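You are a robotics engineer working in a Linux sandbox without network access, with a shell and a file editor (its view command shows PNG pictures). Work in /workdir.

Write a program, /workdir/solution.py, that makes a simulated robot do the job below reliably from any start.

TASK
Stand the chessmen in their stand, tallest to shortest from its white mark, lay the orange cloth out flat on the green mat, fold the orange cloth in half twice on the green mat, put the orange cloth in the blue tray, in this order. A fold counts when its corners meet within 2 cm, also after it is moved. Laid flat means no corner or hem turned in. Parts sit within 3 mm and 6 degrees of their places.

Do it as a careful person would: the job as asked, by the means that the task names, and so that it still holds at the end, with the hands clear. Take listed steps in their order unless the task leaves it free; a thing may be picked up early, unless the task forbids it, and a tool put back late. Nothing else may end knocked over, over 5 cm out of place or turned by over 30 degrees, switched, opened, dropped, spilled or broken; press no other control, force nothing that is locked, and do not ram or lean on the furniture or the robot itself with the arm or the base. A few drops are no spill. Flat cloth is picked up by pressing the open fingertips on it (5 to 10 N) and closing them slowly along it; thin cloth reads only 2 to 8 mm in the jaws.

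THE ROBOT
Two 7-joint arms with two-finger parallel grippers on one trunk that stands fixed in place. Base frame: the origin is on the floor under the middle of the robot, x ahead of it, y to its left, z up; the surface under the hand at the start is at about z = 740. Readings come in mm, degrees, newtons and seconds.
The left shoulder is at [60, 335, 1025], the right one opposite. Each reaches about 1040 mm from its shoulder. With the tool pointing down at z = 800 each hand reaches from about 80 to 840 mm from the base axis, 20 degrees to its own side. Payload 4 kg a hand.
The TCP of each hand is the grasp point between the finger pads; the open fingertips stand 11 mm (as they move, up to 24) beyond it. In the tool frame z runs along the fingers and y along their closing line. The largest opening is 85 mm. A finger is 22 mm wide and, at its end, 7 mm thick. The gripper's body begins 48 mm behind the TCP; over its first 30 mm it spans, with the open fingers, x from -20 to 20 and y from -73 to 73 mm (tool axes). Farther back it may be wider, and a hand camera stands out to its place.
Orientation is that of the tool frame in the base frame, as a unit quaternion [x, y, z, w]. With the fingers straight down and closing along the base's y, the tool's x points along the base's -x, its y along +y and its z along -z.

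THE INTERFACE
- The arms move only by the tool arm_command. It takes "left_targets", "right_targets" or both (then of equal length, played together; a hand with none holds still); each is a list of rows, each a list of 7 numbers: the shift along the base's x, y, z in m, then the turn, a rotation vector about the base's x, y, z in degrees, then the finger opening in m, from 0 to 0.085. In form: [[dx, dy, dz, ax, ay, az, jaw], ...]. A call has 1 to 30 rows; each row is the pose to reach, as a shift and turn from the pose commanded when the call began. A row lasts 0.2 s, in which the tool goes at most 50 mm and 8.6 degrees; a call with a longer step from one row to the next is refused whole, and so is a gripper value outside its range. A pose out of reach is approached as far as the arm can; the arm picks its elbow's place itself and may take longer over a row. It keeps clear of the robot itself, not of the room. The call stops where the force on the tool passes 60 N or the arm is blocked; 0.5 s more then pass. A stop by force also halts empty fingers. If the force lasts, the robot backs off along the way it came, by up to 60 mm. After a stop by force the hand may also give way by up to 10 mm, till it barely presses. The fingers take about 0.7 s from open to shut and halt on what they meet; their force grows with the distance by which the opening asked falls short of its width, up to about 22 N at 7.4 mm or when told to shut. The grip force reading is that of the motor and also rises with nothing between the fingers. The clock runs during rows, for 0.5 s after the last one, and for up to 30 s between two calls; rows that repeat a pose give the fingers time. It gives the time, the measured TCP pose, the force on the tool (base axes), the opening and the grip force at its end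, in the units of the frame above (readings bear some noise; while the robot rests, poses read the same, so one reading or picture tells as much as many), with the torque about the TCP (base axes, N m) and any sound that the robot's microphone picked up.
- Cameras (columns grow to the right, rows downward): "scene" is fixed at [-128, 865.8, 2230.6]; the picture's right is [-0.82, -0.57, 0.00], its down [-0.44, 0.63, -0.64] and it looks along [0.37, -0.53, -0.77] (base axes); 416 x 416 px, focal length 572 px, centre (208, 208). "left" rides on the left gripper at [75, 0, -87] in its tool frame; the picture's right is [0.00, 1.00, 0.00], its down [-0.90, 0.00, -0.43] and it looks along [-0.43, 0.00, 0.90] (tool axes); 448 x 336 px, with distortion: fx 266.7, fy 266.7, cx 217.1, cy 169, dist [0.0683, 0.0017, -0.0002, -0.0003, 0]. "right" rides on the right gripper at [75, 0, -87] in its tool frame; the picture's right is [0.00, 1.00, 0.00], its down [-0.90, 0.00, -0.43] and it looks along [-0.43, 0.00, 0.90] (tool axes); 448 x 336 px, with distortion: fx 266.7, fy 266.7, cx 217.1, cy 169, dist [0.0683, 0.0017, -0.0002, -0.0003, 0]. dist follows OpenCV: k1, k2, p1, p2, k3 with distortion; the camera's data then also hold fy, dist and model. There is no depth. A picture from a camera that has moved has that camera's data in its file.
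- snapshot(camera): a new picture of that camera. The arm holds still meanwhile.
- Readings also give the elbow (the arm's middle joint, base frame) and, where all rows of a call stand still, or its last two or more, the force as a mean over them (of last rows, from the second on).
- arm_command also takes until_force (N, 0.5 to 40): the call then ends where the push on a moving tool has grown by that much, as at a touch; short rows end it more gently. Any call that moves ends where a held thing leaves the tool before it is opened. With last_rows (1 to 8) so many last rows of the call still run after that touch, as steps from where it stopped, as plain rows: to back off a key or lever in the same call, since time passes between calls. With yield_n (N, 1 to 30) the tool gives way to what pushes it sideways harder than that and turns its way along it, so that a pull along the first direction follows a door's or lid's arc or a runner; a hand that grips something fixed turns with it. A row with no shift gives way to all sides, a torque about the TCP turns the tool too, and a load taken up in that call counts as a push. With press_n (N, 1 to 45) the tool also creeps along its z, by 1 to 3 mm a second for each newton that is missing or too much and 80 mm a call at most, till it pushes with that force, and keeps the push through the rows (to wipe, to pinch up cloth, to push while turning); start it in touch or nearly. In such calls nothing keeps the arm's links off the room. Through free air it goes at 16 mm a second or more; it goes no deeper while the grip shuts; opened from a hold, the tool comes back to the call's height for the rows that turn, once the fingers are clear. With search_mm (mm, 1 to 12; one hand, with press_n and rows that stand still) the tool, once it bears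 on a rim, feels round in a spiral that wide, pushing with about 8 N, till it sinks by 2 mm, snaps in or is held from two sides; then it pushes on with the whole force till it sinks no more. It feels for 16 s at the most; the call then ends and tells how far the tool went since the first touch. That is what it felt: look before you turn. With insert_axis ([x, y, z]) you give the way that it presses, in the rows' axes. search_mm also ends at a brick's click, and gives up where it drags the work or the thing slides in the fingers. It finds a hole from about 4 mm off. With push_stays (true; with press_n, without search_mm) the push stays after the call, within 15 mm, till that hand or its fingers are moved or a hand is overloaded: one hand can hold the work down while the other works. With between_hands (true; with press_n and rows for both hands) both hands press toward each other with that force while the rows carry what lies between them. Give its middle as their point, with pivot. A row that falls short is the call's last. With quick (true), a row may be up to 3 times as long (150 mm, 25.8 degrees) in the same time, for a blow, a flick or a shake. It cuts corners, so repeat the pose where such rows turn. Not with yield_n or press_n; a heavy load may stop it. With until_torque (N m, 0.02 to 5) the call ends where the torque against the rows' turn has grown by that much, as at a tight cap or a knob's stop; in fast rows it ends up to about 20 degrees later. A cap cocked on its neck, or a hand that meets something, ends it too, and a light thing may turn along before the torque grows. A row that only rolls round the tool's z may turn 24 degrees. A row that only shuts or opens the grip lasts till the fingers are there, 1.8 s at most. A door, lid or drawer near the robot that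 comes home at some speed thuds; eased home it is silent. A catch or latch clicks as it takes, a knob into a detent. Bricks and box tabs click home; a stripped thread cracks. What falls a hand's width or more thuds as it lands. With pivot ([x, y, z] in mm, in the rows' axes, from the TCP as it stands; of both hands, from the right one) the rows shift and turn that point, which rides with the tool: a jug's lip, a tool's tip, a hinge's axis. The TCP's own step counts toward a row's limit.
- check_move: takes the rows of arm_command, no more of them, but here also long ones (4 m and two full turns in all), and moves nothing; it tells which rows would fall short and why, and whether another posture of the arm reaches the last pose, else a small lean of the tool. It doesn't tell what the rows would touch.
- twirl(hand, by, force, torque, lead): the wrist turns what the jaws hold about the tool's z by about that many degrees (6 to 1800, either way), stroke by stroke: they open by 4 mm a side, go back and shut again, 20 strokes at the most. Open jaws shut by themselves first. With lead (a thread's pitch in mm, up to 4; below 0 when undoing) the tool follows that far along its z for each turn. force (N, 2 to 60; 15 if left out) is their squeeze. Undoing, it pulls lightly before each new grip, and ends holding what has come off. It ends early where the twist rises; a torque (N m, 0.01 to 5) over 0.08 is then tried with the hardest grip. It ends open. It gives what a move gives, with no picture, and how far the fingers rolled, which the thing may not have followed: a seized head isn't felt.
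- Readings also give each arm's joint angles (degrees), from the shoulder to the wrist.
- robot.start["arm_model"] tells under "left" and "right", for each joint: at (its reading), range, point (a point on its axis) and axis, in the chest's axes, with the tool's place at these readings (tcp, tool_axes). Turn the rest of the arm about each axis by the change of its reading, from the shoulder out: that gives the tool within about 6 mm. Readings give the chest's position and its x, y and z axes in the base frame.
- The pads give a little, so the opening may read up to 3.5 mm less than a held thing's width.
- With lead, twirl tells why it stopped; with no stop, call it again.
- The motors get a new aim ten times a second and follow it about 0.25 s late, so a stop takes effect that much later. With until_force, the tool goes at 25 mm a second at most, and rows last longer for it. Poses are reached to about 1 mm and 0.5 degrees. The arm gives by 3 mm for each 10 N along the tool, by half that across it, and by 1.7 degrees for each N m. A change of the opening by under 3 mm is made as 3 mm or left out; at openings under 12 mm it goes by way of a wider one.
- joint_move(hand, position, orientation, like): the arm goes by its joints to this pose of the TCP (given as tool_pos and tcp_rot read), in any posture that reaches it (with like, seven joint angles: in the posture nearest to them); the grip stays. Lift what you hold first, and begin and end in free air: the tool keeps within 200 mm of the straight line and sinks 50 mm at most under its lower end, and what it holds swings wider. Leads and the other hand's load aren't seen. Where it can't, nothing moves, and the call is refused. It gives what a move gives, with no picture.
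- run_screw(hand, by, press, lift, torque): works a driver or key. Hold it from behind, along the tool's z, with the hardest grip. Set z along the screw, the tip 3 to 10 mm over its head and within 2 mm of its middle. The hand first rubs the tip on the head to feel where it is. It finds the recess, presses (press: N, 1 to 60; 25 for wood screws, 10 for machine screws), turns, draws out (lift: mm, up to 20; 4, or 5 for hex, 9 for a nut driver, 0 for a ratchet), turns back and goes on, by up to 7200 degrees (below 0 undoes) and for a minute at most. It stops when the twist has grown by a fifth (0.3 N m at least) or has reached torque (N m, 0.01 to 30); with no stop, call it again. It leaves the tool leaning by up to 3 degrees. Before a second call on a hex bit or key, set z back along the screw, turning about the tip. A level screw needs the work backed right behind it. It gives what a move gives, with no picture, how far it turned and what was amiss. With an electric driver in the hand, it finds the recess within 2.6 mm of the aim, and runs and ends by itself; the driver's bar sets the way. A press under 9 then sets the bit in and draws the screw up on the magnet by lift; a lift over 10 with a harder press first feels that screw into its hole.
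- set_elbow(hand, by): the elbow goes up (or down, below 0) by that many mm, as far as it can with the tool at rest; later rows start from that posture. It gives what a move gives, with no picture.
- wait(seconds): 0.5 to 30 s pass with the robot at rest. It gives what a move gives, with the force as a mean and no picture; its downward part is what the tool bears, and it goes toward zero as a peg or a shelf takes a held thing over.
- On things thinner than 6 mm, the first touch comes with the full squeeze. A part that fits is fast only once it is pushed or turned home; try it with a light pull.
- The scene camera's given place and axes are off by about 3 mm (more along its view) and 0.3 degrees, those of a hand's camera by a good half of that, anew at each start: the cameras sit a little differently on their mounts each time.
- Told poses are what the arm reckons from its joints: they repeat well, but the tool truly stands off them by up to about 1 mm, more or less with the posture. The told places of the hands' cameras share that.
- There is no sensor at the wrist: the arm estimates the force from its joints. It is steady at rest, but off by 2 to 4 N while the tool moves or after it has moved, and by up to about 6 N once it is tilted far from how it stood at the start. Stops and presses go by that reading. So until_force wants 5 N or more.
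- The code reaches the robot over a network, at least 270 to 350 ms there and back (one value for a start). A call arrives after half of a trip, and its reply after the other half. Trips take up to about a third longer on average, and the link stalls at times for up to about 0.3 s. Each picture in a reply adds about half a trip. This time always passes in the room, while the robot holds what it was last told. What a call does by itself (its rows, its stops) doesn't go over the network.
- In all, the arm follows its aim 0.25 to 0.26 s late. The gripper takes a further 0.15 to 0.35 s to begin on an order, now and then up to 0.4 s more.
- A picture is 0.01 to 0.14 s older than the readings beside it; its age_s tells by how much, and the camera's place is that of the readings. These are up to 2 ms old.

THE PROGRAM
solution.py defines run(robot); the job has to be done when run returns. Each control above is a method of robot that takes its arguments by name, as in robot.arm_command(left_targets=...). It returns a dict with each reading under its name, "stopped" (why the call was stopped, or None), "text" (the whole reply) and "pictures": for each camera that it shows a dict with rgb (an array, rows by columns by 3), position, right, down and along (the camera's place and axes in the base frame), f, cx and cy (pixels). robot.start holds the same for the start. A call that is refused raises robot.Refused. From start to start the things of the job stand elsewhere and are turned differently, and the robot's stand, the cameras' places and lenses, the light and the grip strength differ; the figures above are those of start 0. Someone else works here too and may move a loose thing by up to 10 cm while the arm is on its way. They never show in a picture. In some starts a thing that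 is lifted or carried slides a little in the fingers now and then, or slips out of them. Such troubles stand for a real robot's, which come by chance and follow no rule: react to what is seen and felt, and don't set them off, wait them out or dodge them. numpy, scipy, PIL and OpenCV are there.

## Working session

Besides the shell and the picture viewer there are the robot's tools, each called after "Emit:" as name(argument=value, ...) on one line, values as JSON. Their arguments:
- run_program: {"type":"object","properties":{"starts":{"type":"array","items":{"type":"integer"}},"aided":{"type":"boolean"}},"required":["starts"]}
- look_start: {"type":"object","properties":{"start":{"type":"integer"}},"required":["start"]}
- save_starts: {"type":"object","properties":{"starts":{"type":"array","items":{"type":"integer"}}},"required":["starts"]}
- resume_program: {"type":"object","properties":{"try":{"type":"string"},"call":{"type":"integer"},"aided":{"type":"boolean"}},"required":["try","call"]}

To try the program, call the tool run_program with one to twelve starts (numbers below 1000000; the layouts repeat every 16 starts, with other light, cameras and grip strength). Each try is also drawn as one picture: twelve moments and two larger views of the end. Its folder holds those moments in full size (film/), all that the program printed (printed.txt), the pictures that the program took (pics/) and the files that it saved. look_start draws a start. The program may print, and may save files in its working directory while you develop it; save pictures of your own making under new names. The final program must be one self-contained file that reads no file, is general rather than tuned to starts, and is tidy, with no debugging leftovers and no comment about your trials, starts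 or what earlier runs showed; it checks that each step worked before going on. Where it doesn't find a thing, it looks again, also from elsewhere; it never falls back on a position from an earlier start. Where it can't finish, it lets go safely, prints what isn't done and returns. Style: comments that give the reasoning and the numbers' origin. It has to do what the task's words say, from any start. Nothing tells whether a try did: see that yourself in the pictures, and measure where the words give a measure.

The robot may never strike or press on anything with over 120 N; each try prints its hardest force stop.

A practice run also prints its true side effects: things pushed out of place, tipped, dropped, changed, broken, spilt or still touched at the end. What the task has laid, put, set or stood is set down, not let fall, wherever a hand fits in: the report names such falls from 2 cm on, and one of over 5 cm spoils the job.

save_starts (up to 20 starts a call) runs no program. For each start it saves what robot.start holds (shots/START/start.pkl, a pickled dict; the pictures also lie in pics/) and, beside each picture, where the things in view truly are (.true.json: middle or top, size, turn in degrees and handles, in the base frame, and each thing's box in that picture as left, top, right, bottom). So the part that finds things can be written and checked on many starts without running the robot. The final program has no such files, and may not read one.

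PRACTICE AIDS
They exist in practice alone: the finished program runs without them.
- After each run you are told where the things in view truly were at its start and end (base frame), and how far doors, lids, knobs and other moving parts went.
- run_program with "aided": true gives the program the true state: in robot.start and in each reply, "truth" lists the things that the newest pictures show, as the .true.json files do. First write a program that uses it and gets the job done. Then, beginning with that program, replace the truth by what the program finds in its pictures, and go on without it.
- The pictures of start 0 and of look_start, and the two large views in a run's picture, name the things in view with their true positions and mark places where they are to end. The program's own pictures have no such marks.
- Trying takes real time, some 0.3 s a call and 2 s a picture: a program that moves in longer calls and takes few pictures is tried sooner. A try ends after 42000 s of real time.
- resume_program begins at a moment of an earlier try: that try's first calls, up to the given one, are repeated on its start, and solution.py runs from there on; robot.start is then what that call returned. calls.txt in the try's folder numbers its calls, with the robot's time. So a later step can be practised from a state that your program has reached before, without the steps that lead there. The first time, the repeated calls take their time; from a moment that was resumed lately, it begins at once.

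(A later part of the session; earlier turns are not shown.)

Emit:
run_program(starts=[0,3,4,13,1,6,10,11], aided=true)

```text
start 0: the program ran to its end; ended at 445 s after 199 calls; force stops 0; side effects: none; picture: runs/036_start0/film.png
truly, at the start (base frame, mm): walnut display stand middle [554.0, 265.0, 750.0], turned -87.0 degrees; brass king middle [433.0, 175.0, 780.0], turned -81.0 degrees; brass queen middle [381.0, 147.0, 775.0], turned 129.0 degrees; brass bishop middle [622.0, 198.0, 770.0], turned -60.0 degrees; brass rook middle [492.0, 254.0, 765.0], turned 3.0 degrees; brass pawn middle [489.0, 160.0, 761.0], turned -56.0 degrees; brass pawn middle [449.0, 334.0, 761.0], turned 17.0 degrees; orange cloth middle [748.0, -397.0, 759.0], its own corners [[668.0, -360.0, 741.0], [669.0, -449.0, 754.0], [839.0, -386.0, 751.0], [753.0, -307.0, 746.0]], 31% lying open; green mat top [512.0, -80.0, 744.0], turned 90.0 degrees; blue tray top [482.0, -406.0, 744.0], turned 93.0 degrees; blue tray middle [482.0, -406.0, 752.0], turned -87.0 degrees; chessmen leaflet middle [786.0, 220.0, 873.0], turned -90.0 degrees
truly, at the end (base frame, mm): walnut display stand middle [554.0, 265.0, 750.0], turned -87.0 degrees; brass king middle [433.0, 175.0, 780.0], turned -81.0 degrees; brass queen middle [381.0, 147.0, 775.0], turned 129.0 degrees; brass bishop middle [622.0, 198.0, 770.0], turned -60.0 degrees; brass rook middle [492.0, 254.0, 765.0], turned 3.0 degrees; brass pawn middle [489.0, 160.0, 761.0], turned -56.0 degrees; brass pawn middle [449.0, 334.0, 761.0], turned 17.0 degrees; orange cloth middle [537.0, -38.0, 751.0], its own corners [[607.0, 56.0, 749.0], [431.0, 37.0, 745.0], [435.0, -205.0, 745.0], [680.0,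 -123.0, 745.0]], 65% lying open; green mat top [512.0, -80.0, 744.0], turned 90.0 degrees; blue tray top [482.0, -406.0, 744.0], turned 93.0 degrees; blue tray middle [482.0, -406.0, 752.0], turned -87.0 degrees
time

start 3: the program ran to its end; ended at 457 s after 200 calls; force stops 0; side effects: none; picture: runs/036_start3/film.png
truly, at the start (base frame, mm): walnut display stand middle [556.0, 436.0, 750.0], turned 88.0 degrees; brass king middle [423.0, 389.0, 780.0], turned -68.0 degrees; brass queen middle [491.0, 298.0, 775.0], turned -144.0 degrees; brass bishop middle [433.0, 323.0, 770.0], turned 145.0 degrees; brass rook middle [494.0, 459.0, 765.0], turned 119.0 degrees; brass pawn middle [385.0, 316.0, 761.0], turned -42.0 degrees; brass pawn middle [375.0, 395.0, 761.0], turned 166.0 degrees; orange cloth middle [663.0, -273.0, 756.0], its own corners [[614.0, -178.0, 756.0], [564.0, -277.0, 741.0], [772.0, -310.0, 741.0], [747.0, -177.0, 741.0]], 38% lying open; green mat top [462.0, 70.0, 744.0], turned 90.0 degrees; blue tray top [413.0, -266.0, 744.0], turned 76.0 degrees; chessmen leaflet middle [736.0, 370.0, 873.0], turned -90.0 degrees; blue tray middle [413.0, -266.0, 752.0], turned -104.0 degrees
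truly, at the end (base frame, mm): walnut display stand middle [556.0, 436.0, 750.0], turned 88.0 degrees; brass king middle [423.0, 389.0, 780.0], turned -68.0 degrees; brass queen middle [491.0, 298.0, 775.0], turned -144.0 degrees; brass bishop middle [433.0, 323.0, 770.0], turned 145.0 degrees; brass rook middle [494.0, 459.0, 765.0], turned 119.0 degrees; brass pawn middle [385.0, 316.0, 761.0], turned -42.0 degrees; brass pawn middle [375.0, 395.0, 761.0], turned 166.0 degrees; orange cloth middle [484.0, 157.0, 762.0], its own corners [[478.0, 107.0, 747.0], [337.0, 155.0, 773.0], [518.0, 137.0, 745.0], [583.0, 68.0, 750.0]], 28% lying open; green mat top [462.0, 70.0, 744.0], turned 90.0 degrees; chessmen leaflet middle [736.0, 370.0, 873.0], turned -90.0 degrees
time

start 4: the program ran to its end; ended at 424 s after 185 calls; force stops 0; side effects: none; picture: runs/036_start4/film.png
truly, at the start (base frame, mm): walnut display stand middle [528.0, 311.0, 750.0], turned -90.0 degrees; brass king middle [463.0, 319.0, 780.0], turned -123.0 degrees; brass queen middle [442.0, 188.0, 775.0], turned 179.0 degrees; brass bishop middle [415.0, 465.0, 770.0], turned 173.0 degrees; brass rook middle [634.0, 236.0, 765.0], turned 156.0 degrees; brass pawn middle [340.0, 376.0, 761.0], turned -86.0 degrees; brass pawn middle [399.0, 210.0, 761.0], turned 177.0 degrees; orange cloth middle [715.0, -356.0, 758.0], its own corners [[630.0, -298.0, 755.0], [624.0, -395.0, 753.0], [807.0, -354.0, 741.0], [764.0, -252.0, 741.0]], 32% lying open; green mat top [512.0, -30.0, 744.0], turned 90.0 degrees; blue tray top [466.0, -359.0, 744.0], turned 103.0 degrees; blue tray middle [466.0, -359.0, 752.0], turned -77.0 degrees; chessmen leaflet middle [786.0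, 270.0, 873.0], turned -90.0 degrees
truly, at the end (base frame, mm): walnut display stand middle [528.0, 311.0, 750.0], turned -90.0 degrees; brass king middle [463.0, 319.0, 780.0], turned -123.0 degrees; brass queen middle [442.0, 188.0, 775.0], turned 179.0 degrees; brass bishop middle [415.0, 465.0, 770.0], turned 173.0 degrees; brass pawn middle [340.0, 376.0, 761.0], turned -86.0 degrees; brass pawn middle [399.0, 210.0, 761.0], turned 177.0 degrees; orange cloth middle [571.0, -45.0, 752.0], its own corners [[600.0, 159.0, 747.0], [444.0, -42.0, 745.0], [617.0, -252.0, 743.0], [469.0, -14.0, 753.0]], 46% lying open; green mat top [512.0, -30.0, 744.0], turned 90.0 degrees; chessmen leaflet middle [786.0, 270.0, 873.0], turned -90.0 degrees; blue tray middle [466.0, -359.0, 752.0], turned -77.0 degrees; red tape gun middle [408.0, 747.0, 769.0], turned 5.0 degrees
time

start 13: the program ran to its end; ended at 457 s after 204 calls; force stops 0; side effects: polishing cloth is still touched; picture: runs/036_start13/film.png
truly, at the start (base frame, mm): walnut display stand middle [526.0, 282.0, 750.0], turned -90.0 degrees; brass king middle [452.0, 253.0, 780.0], turned -95.0 degrees; brass queen middle [369.0, 173.0, 775.0], turned -166.0 degrees; brass bishop middle [319.0, 184.0, 770.0], turned 99.0 degrees; brass rook middle [377.0, 296.0, 765.0], turned 82.0 degrees; brass pawn middle [384.0, 125.0, 761.0], turned -10.0 degrees; brass pawn middle [346.0, 224.0, 761.0], turned -69.0 degrees; orange cloth middle [657.0, -364.0, 759.0], its own corners [[540.0, -345.0, 741.0], [588.0, -419.0, 755.0], [703.0, -331.0, 770.0], [669.0, -264.0, 748.0]], 26% lying open; green mat top [462.0, -80.0, 744.0], turned 90.0 degrees; blue tray top [425.0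, -435.0, 744.0], turned 82.0 degrees; blue tray middle [425.0, -435.0, 752.0], turned -98.0 degrees; chessmen leaflet middle [736.0, 220.0, 873.0], turned -90.0 degrees
truly, at the end (base frame, mm): walnut display stand middle [526.0, 282.0, 750.0], turned -90.0 degrees; brass king middle [452.0, 253.0, 780.0], turned -95.0 degrees; brass queen middle [369.0, 173.0, 775.0], turned -166.0 degrees; brass bishop middle [319.0, 184.0, 770.0], turned 99.0 degrees; brass rook middle [377.0, 296.0, 765.0], turned 82.0 degrees; brass pawn middle [384.0, 125.0, 761.0], turned -10.0 degrees; brass pawn middle [346.0, 224.0, 761.0], turned -69.0 degrees; orange cloth middle [623.0, -247.0, 768.0], its own corners [[598.0, -184.0, 745.0], [485.0, -222.0, 747.0], [666.0, -197.0, 741.0], [580.0, -258.0, 782.0]], 19% lying open; green mat top [462.0, -80.0, 744.0], turned 90.0 degrees; blue tray middle [425.0, -435.0, 752.0], turned -98.0 degrees; chessmen leaflet middle [736.0, 220.0, 873.0], turned -90.0 degrees
time

start 1: the program ran to its end; ended at 434 s after 197 calls; force stops 0; side effects: none; picture: runs/036_start1/film.png
truly, at the start (base frame, mm): walnut display stand middle [588.0, 250.0, 750.0], turned -93.0 degrees; brass king middle [432.0, 146.0, 780.0], turned -103.0 degrees; brass queen middle [446.0, 99.0, 775.0], turned 20.0 degrees; brass bishop middle [511.0, 252.0, 770.0], turned 147.0 degrees; brass rook middle [691.0, 120.0, 765.0], turned 0.0 degrees; brass pawn middle [395.0, 243.0, 761.0], turned -156.0 degrees; brass pawn middle [639.0, 93.0, 761.0], turned 7.0 degrees; orange cloth middle [746.0, -413.0, 760.0], its own corners [[632.0, -375.0, 763.0], [663.0, -449.0, 753.0], [861.0, -411.0, 741.0], [727.0, -330.0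, 754.0]], 29% lying open; green mat top [562.0, -130.0, 744.0], turned 90.0 degrees; blue tray top [492.0, -479.0, 744.0], turned 97.0 degrees; blue tray middle [492.0, -479.0, 752.0], turned -83.0 degrees; chessmen leaflet middle [836.0, 170.0, 873.0], turned -90.0 degrees
truly, at the end (base frame, mm): walnut display stand middle [588.0, 250.0, 750.0], turned -93.0 degrees; brass queen middle [446.0, 99.0, 775.0], turned 20.0 degrees; brass bishop middle [511.0, 252.0, 770.0], turned 147.0 degrees; orange cloth middle [560.0, -87.0, 749.0], its own corners [[702.0, -220.0, 746.0], [655.0, -17.0, 745.0], [504.0, 30.0, 745.0], [414.0, -217.0, 745.0]], 79% lying open; green mat top [562.0, -130.0, 744.0], turned 90.0 degrees; blue tray top [492.0, -479.0, 744.0], turned 97.0 degrees; blue tray middle [492.0, -479.0, 752.0], turned -83.0 degrees
time

start 6: the program ran to its end; ended at 460 s after 203 calls; force stops 0; side effects: polishing cloth is still touched; picture: runs/036_start6/film.png
truly, at the start (base frame, mm): walnut display stand middle [638.0, 326.0, 750.0], turned -91.0 degrees; brass king middle [523.0, 222.0, 780.0], turned -88.0 degrees; brass queen middle [444.0, 397.0, 775.0], turned 146.0 degrees; brass bishop middle [724.0, 190.0, 770.0], turned -25.0 degrees; brass rook middle [546.0, 325.0, 765.0], turned 95.0 degrees; brass pawn middle [461.0, 261.0, 761.0], turned 45.0 degrees; brass pawn middle [699.0, 392.0, 761.0], turned -19.0 degrees; orange cloth middle [808.0, -363.0, 758.0], its own corners [[738.0, -312.0, 744.0], [715.0, -395.0, 756.0], [905.0, -367.0, 742.0], [885.0, -251.0, 741.0]], 34% lying open; green mat top [612.0, -30.0, 744.0], turned 90.0 degrees; blue tray top [559.0, -392.0, 744.0], turned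 71.0 degrees; blue tray middle [559.0, -392.0, 752.0], turned -109.0 degrees; chessmen leaflet middle [886.0, 270.0, 873.0], turned -90.0 degrees
truly, at the end (base frame, mm): walnut display stand middle [638.0, 326.0, 750.0], turned -91.0 degrees; brass king middle [523.0, 222.0, 780.0], turned -88.0 degrees; brass queen middle [444.0, 397.0, 775.0], turned 146.0 degrees; brass bishop middle [724.0, 190.0, 770.0], turned -25.0 degrees; brass rook middle [546.0, 325.0, 765.0], turned 95.0 degrees; brass pawn middle [461.0, 261.0, 761.0], turned 45.0 degrees; orange cloth middle [663.0, -50.0, 754.0], its own corners [[719.0, -258.0, 741.0], [547.0, -39.0, 745.0], [715.0, 149.0, 796.0], [543.0, -46.0, 752.0]], 51% lying open; green mat top [612.0, -30.0, 744.0], turned 90.0 degrees; blue tray top [559.0, -392.0, 744.0], turned 71.0 degrees; chessmen leaflet middle [886.0, 270.0, 873.0], turned -90.0 degrees; blue tray middle [559.0, -392.0, 752.0], turned -109.0 degrees
time

start 10: the program ran to its end; ended at 488 s after 218 calls; force stops 0; side effects: none; picture: runs/036_start10/film.png
truly, at the start (base frame, mm): walnut display stand middle [637.0, 288.0, 750.0], turned -81.0 degrees; brass king middle [475.0, 138.0, 780.0], turned -68.0 degrees; brass queen middle [476.0, 380.0, 775.0], turned 122.0 degrees; brass bishop middle [550.0, 230.0, 770.0], turned -24.0 degrees; brass rook middle [550.0, 143.0, 765.0], turned 138.0 degrees; brass pawn middle [481.0, 196.0, 761.0], turned 138.0 degrees; brass pawn middle [460.0, 331.0, 761.0], turned -11.0 degrees; orange cloth middle [835.0, -335.0, 758.0], its own corners [[755.0, -290.0, 749.0], [752.0, -386.0, 751.0], [936.0, -330.0, 741.0], [875.0, -206.0, 741.0]], 35% lying open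; green mat top [612.0, -80.0, 744.0], turned 90.0 degrees; blue tray top [556.0, -390.0, 744.0], turned 85.0 degrees; blue tray middle [556.0, -390.0, 752.0], turned -95.0 degrees
truly, at the end (base frame, mm): walnut display stand middle [637.0, 288.0, 750.0], turned -81.0 degrees; brass king middle [475.0, 138.0, 780.0], turned -68.0 degrees; brass queen middle [476.0, 380.0, 775.0], turned 122.0 degrees; brass bishop middle [550.0, 230.0, 770.0], turned -24.0 degrees; brass pawn middle [460.0, 331.0, 761.0], turned -11.0 degrees; orange cloth middle [555.0, -50.0, 755.0], its own corners [[556.0, 13.0, 759.0], [488.0, -228.0, 745.0], [732.0, -74.0, 753.0], [564.0, 47.0, 745.0]], 53% lying open; green mat top [612.0, -80.0, 744.0], turned 90.0 degrees; blue tray top [556.0, -390.0, 744.0], turned 85.0 degrees; chessmen leaflet middle [886.0, 220.0, 873.0], turned -90.0 degrees; blue tray middle [556.0, -390.0, 752.0], turned -95.0 degrees
time

start 11: the program ran to its end; ended at 426 s after 185 calls; force stops 0; side effects: none; picture: runs/036_start11/film.png
truly, at the start (base frame, mm): walnut display stand middle [603.0, 321.0, 750.0], turned -92.0 degrees; brass king middle [528.0, 257.0, 780.0], turned -113.0 degrees; brass queen middle [675.0, 309.0, 775.0], turned 61.0 degrees; brass bishop middle [497.0, 357.0, 770.0], turned 107.0 degrees; brass rook middle [509.0, 404.0, 765.0], turned -150.0 degrees; brass pawn middle [488.0, 209.0, 761.0], turned 68.0 degrees; brass pawn middle [432.0, 379.0, 761.0], turned 122.0 degrees; orange cloth middle [775.0, -300.0, 757.0], its own corners [[711.0, -237.0, 744.0], [679.0, -324.0, 754.0], [867.0, -311.0, 741.0], [822.0, -199.0, 742.0]], 32% lying open; green mat top [562.0, -30.0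, 744.0], turned 90.0 degrees; blue tray top [511.0, -360.0, 744.0], turned 94.0 degrees; blue tray middle [511.0, -360.0, 752.0], turned -86.0 degrees
truly, at the end (base frame, mm): walnut display stand middle [603.0, 321.0, 750.0], turned -92.0 degrees; brass king middle [528.0, 257.0, 780.0], turned -113.0 degrees; brass queen middle [675.0, 309.0, 775.0], turned 61.0 degrees; brass bishop middle [497.0, 357.0, 770.0], turned 107.0 degrees; brass pawn middle [488.0, 209.0, 761.0], turned 68.0 degrees; brass pawn middle [432.0, 379.0, 761.0], turned 122.0 degrees; orange cloth middle [625.0, -42.0, 750.0], its own corners [[492.0, -40.0, 751.0], [707.0, -224.0, 764.0], [493.0, -42.0, 747.0], [674.0, 145.0, 751.0]], 45% lying open; green mat top [562.0, -30.0, 744.0], turned 90.0 degrees; blue tray top [511.0, -360.0, 744.0], turned 94.0 degrees; chessmen leaflet middle [836.0, 270.0, 873.0], turned -90.0 degrees; blue tray middle [511.0, -360.0, 752.0], turned -86.0 degrees; red tape gun middle [459.0, 747.0, 769.0], turned 5.0 degrees
time
```

```bash
cd /workdir; C=11 python3 dev/seq.py 036 0.42 0 3 4 13 1 6 10 11; grep -h "LOOK AGAIN\|MISSED" runs/036*/log.txt | sort | uniq -c; grep -h "^   pinch" runs/036*/log.txt | wc -l
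```

```text
(1448, 1991, 3)
      2 LOOK AGAIN stopped in row 15 (right hand): the held thing left the tool; the commanded pose is now the measured one
      1 LOOK AGAIN stopped in row 21 (right hand): the held thing left the tool; the commanded pose is now the measured one
      1 LOOK AGAIN stopped in row 22 (right hand): the held thing left the tool; the commanded pose is now the measured one
      1 LOOK AGAIN the cloth isn't in the fingers
     16 LOOK AGAIN the cloth isn't there
      1 LOOK AGAIN there is no room at the corner
      1 MISSED [left]
      2 MISSED [right]
0
```

View /workdir/dev/v.png

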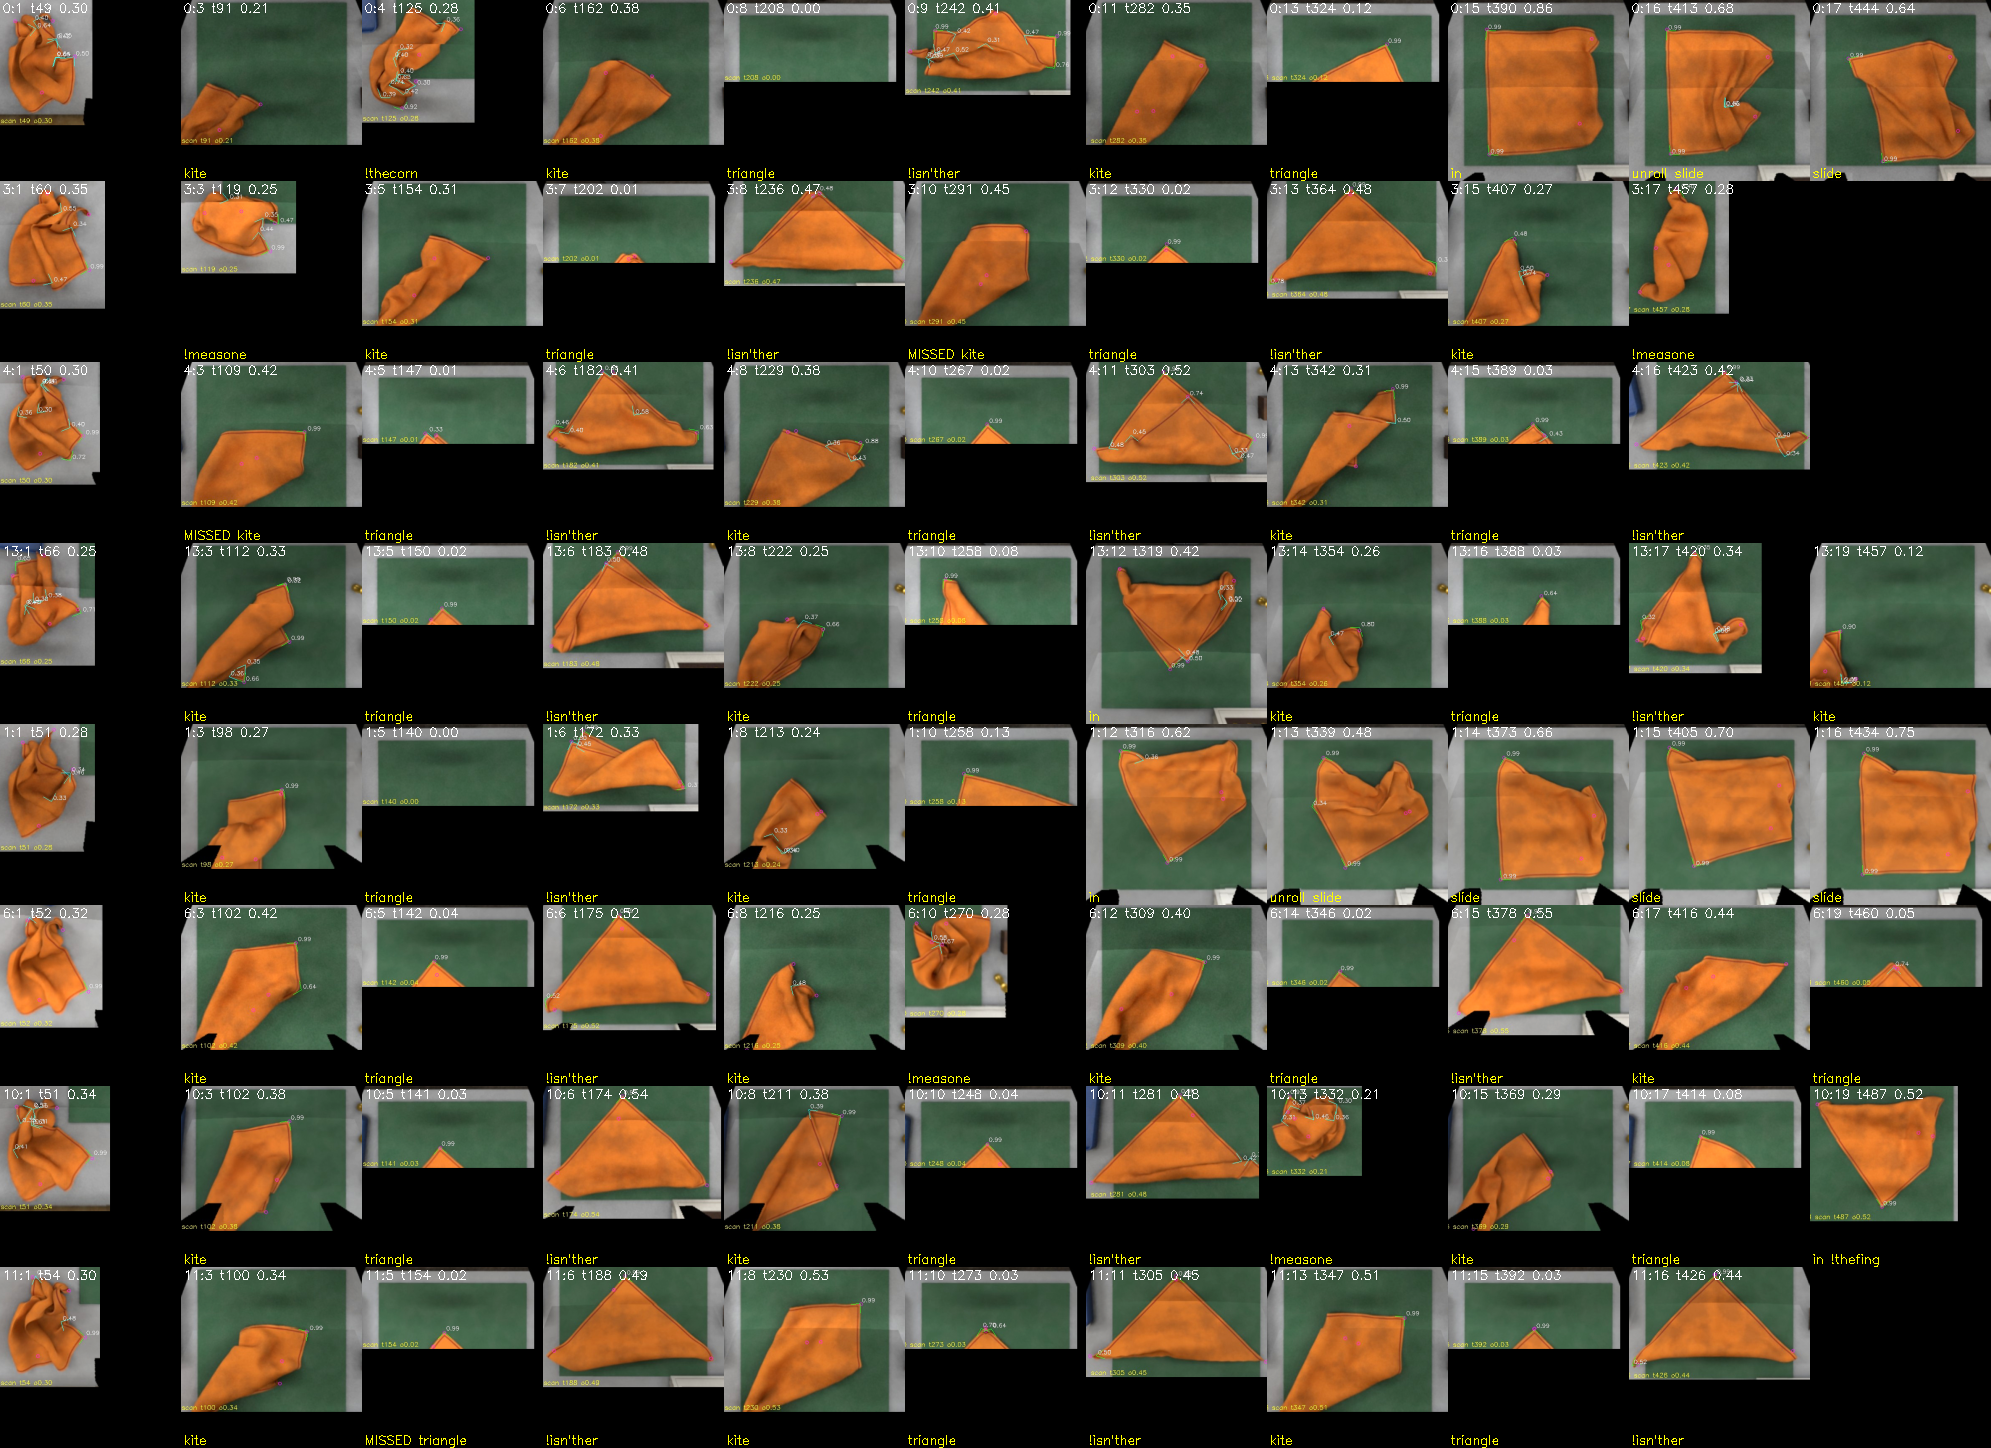

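```bash
cd /workdir && ls dev dev/parts && wc -l dev/parts/* && cat dev/mk.sh && cat dev/parts/10_motion.py
```

```text
dev:
c1.py
c2.py
kin.py
kites.py
last.sh
lib.py
m_left.png
m_right.png
m_scene.png
maps.sh
mk.sh
mont.py
o1.py
old_spread_kite.py
parts
seq.py
t1.py
t10.py
t2.py
t3.py
t4.py
t5.py
t6.py
t7.py
t8.py
t9.py
tile.py
truth.py
undef.py
v.png
v2.png

dev/parts:
10_motion.py
20_camera.py
25_room.py
30_chess_sight.py
40_station.py
50_chess.py
60_cloth_sight.py
70_cloth_moves.py
80_spread.py
base0.py
dbg.py
dbg2.py
e1.py
e2.py
e3.py
e4.py
exp1.py
run.py
   203 dev/parts/10_motion.py
   172 dev/parts/20_camera.py
    75 dev/parts/25_room.py
   280 dev/parts/30_chess_sight.py
    82 dev/parts/40_station.py
   330 dev/parts/50_chess.py
   161 dev/parts/60_cloth_sight.py
   172 dev/parts/70_cloth_moves.py
   244 dev/parts/80_spread.py
   166 dev/parts/base0.py
    16 dev/parts/dbg.py
    39 dev/parts/dbg2.py
    21 dev/parts/e1.py
    14 dev/parts/e2.py
    28 dev/parts/e3.py
    20 dev/parts/e4.py
     8 dev/parts/exp1.py
     5 dev/parts/run.py
  2036 total
#!/bin/bash
cd /workdir/dev/parts; cat [0-9][0-9]_*.py dbg2.py ${1:-run.py} > /workdir/solution.py; python3 -c "import ast;ast.parse(open('/workdir/solution.py').read())"
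import math

import cv2
import numpy as np
from scipy import ndimage, optimize
from scipy.spatial.transform import Rotation

HANDS = ("left", "right")
SIDE = {"left": 1, "right": -1}             # sign of y on a hand's own side
OTHER = {"left": "right", "right": "left"}

# ---- The robot, from its description (mm, degrees, newtons)
SHOULDER = {"left": np.array([60.0, 335.0, 1025.0]), "right": np.array([60.0, -335.0, 1025.0])}
UPPER_ARM, FOREARM, WRIST_TO_TCP = 420.0, 315.0, 310.0      # lengths in the arm model
REACH = 726.0                               # shoulder to wrist, a little short of the straight arm
CAMERA_AT = np.array([75.0, 0.0, -87.0])    # a hand's camera in its tool frame
CAMERA_AXES = np.array([[0.0, 1.0, 0.0], [-0.903, 0.0, -0.43], [-0.43, 0.0, 0.903]]).T    # its right, down, along
DOWN = np.diag([-1.0, 1.0, -1.0])           # fingers down, camera toward the robot: yaw 0
OPEN = 85.0
TABLE = 740.0
WORK_AREA = ((200.0, -640.0), (960.0, 620.0))               # what the hands reach of the table


class GiveUp(Exception):
    """A step can't be finished; the text says what isn't done."""


def unit(v):
    v = np.asarray(v, float)
    return v / max(np.linalg.norm(v), 1e-9)


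def norm(v):
    return float(np.linalg.norm(v))


def heading(v):
    return math.degrees(math.atan2(v[1], v[0]))


def toward(degrees):
    return np.array([math.cos(math.radians(degrees)), math.sin(math.radians(degrees))])


def across(v):
    """v turned a quarter to the left."""
    return np.array([-v[1], v[0]])


def wrap(degrees, period=360.0):
    return (degrees + period / 2) % period - period / 2


def tip_length(jaw):
    """How far the fingertips stand beyond the TCP: they swing on an arc from 11 mm (open) to 24."""
    return 24.0 - 60.0 + math.sqrt(60.0 ** 2 - (jaw / 2 - 5.0) ** 2)


class Pose:
    """A hand's place, yaw (not wrapped), lean (the way the wrist leans, in degrees) and opening."""

    def __init__(self, p, yaw, lean=(0.0, 0.0), jaw=OPEN):
        self.p, self.yaw = np.array(p, float), float(yaw)
        self.lean, self.jaw = np.array(lean, float), float(jaw)

    def but(self, p=None, yaw=None, lean=None, jaw=None, by=(0.0, 0.0, 0.0)):
        return Pose((self.p if p is None else np.array(p, float)) + by, self.yaw if yaw is None else yaw,
                    self.lean if lean is None else lean, self.jaw if jaw is None else jaw)

    @property
    def axes(self):
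        tip = Rotation.from_rotvec([-self.lean[1], self.lean[0], 0.0], degrees=True)
        return (tip * Rotation.from_euler("z", self.yaw, degrees=True)).as_matrix() @ DOWN

    @property
    def wrist(self):
        return self.p - self.axes[:, 2] * WRIST_TO_TCP

    @property
    def tips(self):
        """The point between the fingertips, at the height of their lowest edge (a finger is 22 mm wide)."""
        axes = self.axes
        drop = 11.0 * abs(axes[2, 0]) + self.jaw / 2 * abs(axes[2, 1])
        return self.p + axes[:, 2] * tip_length(self.jaw) - [0.0, 0.0, drop]

    def with_tips(self, xy, z):
        return self.but(by=np.array([xy[0], xy[1], z]) - self.tips)


def yaw_range(hand, xy):
    """The last joint is at its end when the camera points back along the forearm: keep 12 degrees off that.
    The elbow stands outward, which turns the forearm inward by 10 degrees or more."""
    forearm = heading(np.asarray(xy[:2]) - SHOULDER[hand][:2]) - 10.0 * SIDE[hand]
    return (forearm + 12.0, forearm + 320.0) if hand == "left" else (forearm - 320.0, forearm - 12.0)


def yaw_for(hand, xy, camera_way):
    """The yaw within the last joint's range that puts the camera most nearly that way from the fingers."""
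    low, high = yaw_range(hand, xy)
    middle = (low + high) / 2
    return float(np.clip(middle + wrap(heading(camera_way) - 180.0 - middle), low, high))


def yaws_closing_along(hand, xy, line):
    """The one or two yaws within the last joint's range at which the fingers close along that line."""
    low, high = yaw_range(hand, xy)
    first = low + (heading(line) - 90.0 - low) % 180.0
    return [yaw for yaw in (first, first + 180.0) if yaw <= high]


def strain(hand, pose):
    """Above 0 where a pose is out of reach (mm), or bends the wrist too far back (5 to the degree)."""
    arm = pose.wrist - SHOULDER[hand]
    length = norm(arm)
    cosine = (length ** 2 + FOREARM ** 2 - UPPER_ARM ** 2) / (2 * length * FOREARM)
    # The forearm lies below the line to the wrist by up to that angle; by half of it with the elbow outward.
    rise = math.asin(arm[2] / length) - 0.5 * math.acos(np.clip(cosine, -1.0, 1.0))
    forearm = np.append(unit(arm[:2]) * math.cos(rise), math.sin(rise))
    bend = math.degrees(math.acos(np.clip(forearm @ pose.axes[:, 2], -1.0, 1.0)))
    return max(length - REACH, 5.0 * (bend - 110.0))


def in_reach(hand, pose, level_jaws=False, most=60):
    """The pose, leaned toward the shoulder as far as the reach needs; the fingertips keep their place.
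    With level_jaws it leans only about the closing line, so that both fingers still touch a top."""
    way = unit((SHOULDER[hand] - pose.p)[:2])
    if level_jaws:
        side = toward(pose.yaw)
        way = side if side @ way > 0 else -side
    tips, tried = pose.tips, []
    for angle in range(0, most + 1):
        leaned = pose.but(lean=pose.lean + way * angle).with_tips(tips[:2], tips[2])
        if strain(hand, leaned) <= 0:
            return leaned
        tried.append(leaned)
    return min(tried, key=lambda leaned: strain(hand, leaned))


class Arms:
    """Moves the hands along waypoints and keeps the newest readings."""

    def __init__(self, robot):
        self.robot = robot
        self.read = dict(robot.start)
        self.jaw = {hand: OPEN if self.width(hand) > 80 else self.width(hand) for hand in HANDS}

    def note(self, reply):
        self.read.update(reply)
        return reply["stopped"]

    def width(self, hand):
        return self.read[hand + "_width"]

    def force(self, hand):
        return np.array(self.read[hand + "_wrist_force"])

    def pose(self, hand):
        axes = Rotation.from_quat(self.read[hand + "_tcp_rot"]).as_matrix()
        up = -axes[:, 2]
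        lean = unit(up[:2]) * math.degrees(math.acos(np.clip(up[2], -1.0, 1.0)))
        level = Pose((0, 0, 0), 0.0, lean).axes.T @ axes
        yaw = -heading(level[:2, 0])
        # The last joint reads 180 where the camera points back along the forearm: that unwraps the yaw.
        forearm = heading(np.array(self.read[hand + "_tool_pos"]) - self.read[hand + "_elbow"])
        rough = forearm + SIDE[hand] * (180.0 - self.read[hand + "_joint angles"][6])
        return Pose(self.read[hand + "_tool_pos"], rough + wrap(yaw - rough), lean, self.jaw[hand])

    def follow(self, ways, step=45.0, rest=0, **options):
        """Plays {hand: [waypoints]} together, in rows of at most step mm and 8 degrees.
        Gives why it was stopped, or None."""
        poses = {hand: [self.pose(hand)] for hand in ways}
        for goals in zip(*ways.values()):
            pairs = [(poses[hand][-1], goal) for hand, goal in zip(ways, goals)]
            count = max(math.ceil(max(norm(b.p - a.p) / step, 1e-6,
                                      math.hypot(b.yaw - a.yaw, norm(b.lean - a.lean)) / 7.5)) for a, b in pairs)
            for hand, (a, b) in zip(ways, pairs):
                poses[hand] += [Pose(a.p + (b.p - a.p) * f, a.yaw + (b.yaw - a.yaw) * f,
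                                     a.lean + (b.lean - a.lean) * f, b.jaw) for f in np.arange(1, count + 1) / count]
        poses = {hand: way[1:] + way[-1:] * rest for hand, way in poses.items()}
        # 22 rows turn by less than half a turn, so that a row's rotation vector is never ambiguous.
        for first in range(0, len(next(iter(poses.values()))), 22):
            rows = {}
            for hand, way in poses.items():
                now = self.pose(hand)
                rows[hand + "_targets"] = [
                    [*((pose.p - now.p) / 1000), *Rotation.from_matrix(pose.axes @ now.axes.T).as_rotvec(degrees=True),
                     pose.jaw / 1000] for pose in way[first:first + 22]]
                self.jaw[hand] = way[first:first + 22][-1].jaw
            stopped = self.note(self.robot.arm_command(**rows, **options))
            if stopped:
                return stopped
        return None

    def move(self, hand, *way, **options):
        return self.follow({hand: list(way)}, **options)

    def shift(self, steps, **options):
        """Plain rows {hand: [(dx, dy, dz, opening)]} in mm from the commanded pose, which keeps a push up."""
        rows = {hand + "_targets": [[x / 1000, y / 1000, z / 1000, 0.0, 0.0, 0.0, jaw / 1000] for x, y, z, jaw in way]
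                for hand, way in steps.items()}
        for hand, way in steps.items():
            self.jaw[hand] = way[-1][3]
        return self.note(self.robot.arm_command(**rows, **options))
```

```bash
cd /workdir && cat dev/parts/70_cloth_moves.py
```

```text
# ---- Handling the cloth

TRAY_SIZE, TRAY_RIM = 200.0, TABLE + 25.0


def hand_points(pose):
    """Points on a hand's gripper, wrist and camera, for the other hand to keep clear of."""
    half, tip = pose.jaw / 2, tip_length(pose.jaw)
    rings = [(11, half + 8, tip), (20, half + 45, tip - 60), (38, 73, tip - 100), (50, 50, tip - 130), (50, 50, tip - 220)]
    points = [(x * u, y * v, z) for x, y, z in rings for u in (-1, 0, 1) for v in (-1, 0, 1)]
    points += [(x, y, z) for x in (60, 100) for y in (-35, 0, 35) for z in (-70, -130)]
    return pose.p + np.array(points) @ pose.axes.T


class ClothWork:
    """The looks and moves that the three cloth steps share."""
    PINCH_JAW = 50.0
    HOVER = 95.0                            # fingertips over the mat: clear of a heap and of the chessmen

    def __init__(self, station, fixed):
        self.at, self.fixed = station, fixed            # fixed: points of the stand, the chessmen and the leaflet
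        self.tray, self.map = None, None

    # -- Looking

    def scan(self, hand, low, high):
        """Maps that part of the table in strips, each seen from near enough for the stripe to show."""
        low, high, pictures = np.array(low), np.array(high), []
        counts = np.ceil((high - low) / (155.0, 430.0))
        xs, ys = [a + (b - a) * (np.arange(count) + 0.5) / count for a, b, count in zip(low, high, counts)]
        now = self.at.pose(hand)
        if now.tips[2] < MAT_TOP + self.HOVER:
            self.go({hand: [in_reach(hand, now.with_tips(now.tips[:2], MAT_TOP + self.HOVER))]})
        for x in sorted(xs, key=lambda x: x * np.sign(xs.mean() - now.p[0])):
            for y in ys:
                pose = Pose((x + 10.0, y, MAT_TOP + 200.0), np.clip(0.0, *yaw_range(hand, (x, y))))
                while strain(hand, pose) > 0 and pose.p[0] > x - 90.0:       # the view reaches on between the fingers
                    pose = pose.but(by=(-10.0, 0.0, 0.0))
                self.go({hand: [in_reach(hand, pose)]}, rest=1)
                pictures.append(self.at.look(hand))
        self.map = ClothMap(pictures, low - 30.0, high + 30.0)
        MAP(self, self.map, "scan", pictures)
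        if self.map.openness < 0.05:
            raise LookAgain("the cloth isn't there")
        return self.map

    def find_cloth(self, turn):
        """Finds the cloth and the tray in wide views, and maps the cloth from close by."""
        self.at.go_home("left")
        pictures = self.at.survey("right", turn)
        self.tray = find_flat(pictures, blue, TRAY_RIM - 5.0, TRAY_SIZE) or self.tray
        grid = Grid(*WORK_AREA, 6.0)
        found = grid.xy[largest(grid.mean(pictures, orange, MAT_TOP + 10.0) > 0.4)]
        if len(found) * grid.step ** 2 < 0.1 * CLOTH_SIDE ** 2:
            raise LookAgain("the cloth isn't in view")
        return self.scan("right", found.min(axis=0) - 15.0, found.max(axis=0) + 15.0)

    def scan_mat(self):
        self.at.go_home("right")
        return self.scan("left", self.at.mat.middle - 205.0, self.at.mat.middle + 205.0)

    # -- Moving

    def go(self, ways, **options):
        stopped = self.at.follow(ways, **options)
        STATE(self, "go", *ways)
        if stopped:
            raise LookAgain(stopped)

    def carry(self, ways, **options):
        """Moves hands that hold the cloth. So light a thing can leave the fingers without a stop."""
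        self.go(ways, **options)
        if not all(self.holds(hand) for hand in ways):
            raise LookAgain("the cloth isn't in the fingers")

    def obstacles(self, other):
        points = [self.fixed, hand_points(other)]
        if self.tray is not None:
            rim = np.linspace(-0.5, 0.5, 15) * TRAY_SIZE
            points.append(self.tray.out([point for a in rim for b in rim[[0, -1]]
                                         for point in ((a, b, TRAY_RIM), (b, a, TRAY_RIM))]))
        # Beyond the cloth and the mat, the room isn't known to be free.
        limit = max(self.map.points[:, 0].max(initial=0.0), self.at.mat.middle[0] + MAT_SIZE) + 5.0
        points.append(np.moveaxis(np.mgrid[limit:limit + 1, -700:700:30, TABLE:TABLE + 200:30], 0, -1).reshape(-1, 3))
        return np.concatenate(points)

    def plan_touch(self, hand, xy, camera_way, jaw, turns, other=None):
        """A pose with both fingertips on that place, the camera about that way, and how awkward it is.
        turns: {degrees by which the hand may be turned from that: what that costs}."""
        low, high = yaw_range(hand, xy)
        obstacles, plans = self.obstacles(other or self.at.pose(OTHER[hand])), [(None, math.inf)]
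        obstacles = obstacles[np.linalg.norm(obstacles[:, :2] - xy, axis=1) < 260.0]
        for turn, cost in turns.items():
            yaw = low + (heading(camera_way) - 180.0 + turn - low) % 360.0
            if yaw <= high and cost < min(cost for _, cost in plans):
                pose = in_reach(hand, Pose((0, 0, 0), yaw, jaw=jaw).with_tips(xy, self.at.ground(xy)), True, 35)
                tight = 10.0 - min(clearance(pose, obstacles), clearance(pose.but(by=UP * 60.0), obstacles))
                plans.append((pose, cost + norm(pose.lean) / 10.0 + max(strain(hand, pose), 0.0) + max(tight, 0.0)))
        return min(plans, key=lambda plan: plan[1])

    def hover(self, poses):
        ways = {}
        for hand, pose in poses.items():
            now = self.at.pose(hand)
            ways[hand] = [in_reach(hand, now.with_tips(now.tips[:2], max(now.tips[2], MAT_TOP + self.HOVER))),
                          in_reach(hand, pose.with_tips(pose.tips[:2], MAT_TOP + self.HOVER))]
        self.go(ways, rest=1)

    def press(self, poses, force):
        """Sets the fingertips on the cloth."""
        self.go({hand: [pose.but(by=UP * 2.5)] for hand, pose in poses.items()}, step=18.0)
        self.at.shift({hand: [(0, 0, 0, pose.jaw)] * 3 for hand, pose in poses.items()}, press_n=force)
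        STATE(self, "press", *poses)

    def pinch(self, poses):
        """Shuts the pressed fingers step by step, which gathers a ridge, and lifts that a little.
        Quite flat cloth may not buckle the first time. The last step is long, as the jaws reopen for one under 12 mm."""
        for _ in range(3):
            self.press(poses, 7.0)
            self.at.shift({hand: [(0, 0, 0, jaw) for jaw in (40.0, 28.0, 14.0, 0.0, 0.0, 0.0)] for hand in poses}, press_n=7.0)
            STATE(self, "pinch", *poses)
            self.at.shift({hand: [(0, 0, z, 0.0) for z in (3.0, 3.0, 8.0, 16.0, 28.0)] for hand in poses})
            STATE(self, "lifted", *poses)
            poses = {hand: pose for hand, pose in poses.items() if not self.holds(hand)}
            if not poses:
                return
            LOG("MISSED", list(poses))
            self.go({hand: [pose.but(by=UP * 30.0)] for hand, pose in poses.items()}, rest=3)
        raise LookAgain("the fingers took no cloth")

    def holds(self, hand):
        return self.at.jaw[hand] == 0.0 and self.at.width(hand) > 1.0

    def rise(self, *hands):
        poses = {hand: self.at.pose(hand) for hand in hands}
        self.go({hand: [in_reach(hand, pose.with_tips(pose.tips[:2], max(pose.tips[2], MAT_TOP + self.HOVER)))]
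                 for hand, pose in poses.items()})

    def part_fingers(self, jaw, *hands):
        """Opens the pressed fingers, which spreads a ridge again. They get shorter as they open, so the hand follows."""
        steps = [step for step in (30.0, jaw) if step <= jaw]
        self.at.shift({hand: [(0, 0, tip_length(step) - tip_length(0.0), step) for step in steps] for hand in hands})
        STATE(self, "parted", *hands)

    def draw(self, shifts):
        """Draws the top layer along under a light push: the pads grip it better than what lies under it."""
        count = int(np.clip(math.ceil(max(norm(shift) for shift in shifts.values()) / 5.0), 1, 28))
        self.at.shift({hand: [(*(shift * min(row / count, 1.0)), 0.0, self.at.jaw[hand]) for row in range(1, count + 3)]
                       for hand, shift in shifts.items()}, press_n=4.0)
        STATE(self, "drawn", *shifts)

    def unpinch(self, *hands):
        poses = {hand: self.at.pose(hand) for hand in hands}
        self.press({hand: pose.with_tips(pose.tips[:2], self.at.ground(pose.tips[:2])) for hand, pose in poses.items()}, 5.0)
        self.part_fingers(self.PINCH_JAW, *hands)

    def carrying(self, hand, xy, height, yaw, lean=(0.0, 0.0)):
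        """The shut hand with its fingertips so high over the mat."""
        pose = Pose((0, 0, 0), np.clip(yaw, *yaw_range(hand, xy)), lean, 0.0)
        return in_reach(hand, pose.with_tips(xy, MAT_TOP + height))

    def put_down(self):
        """Lays on the mat what a hand still holds, and lets go."""
        for hand in HANDS:
            if self.holds(hand):
                now, xy = self.at.pose(hand), self.at.mat.out((60.0, 60.0 * SIDE[hand]))
                if now.tips[2] > MAT_TOP + 50.0:
                    self.at.move(hand, self.carrying(hand, xy, 30.0, now.yaw))
            self.at.shift({hand: [(0, 0, 0, self.PINCH_JAW)] * 3})
            self.at.go_home(hand)
```

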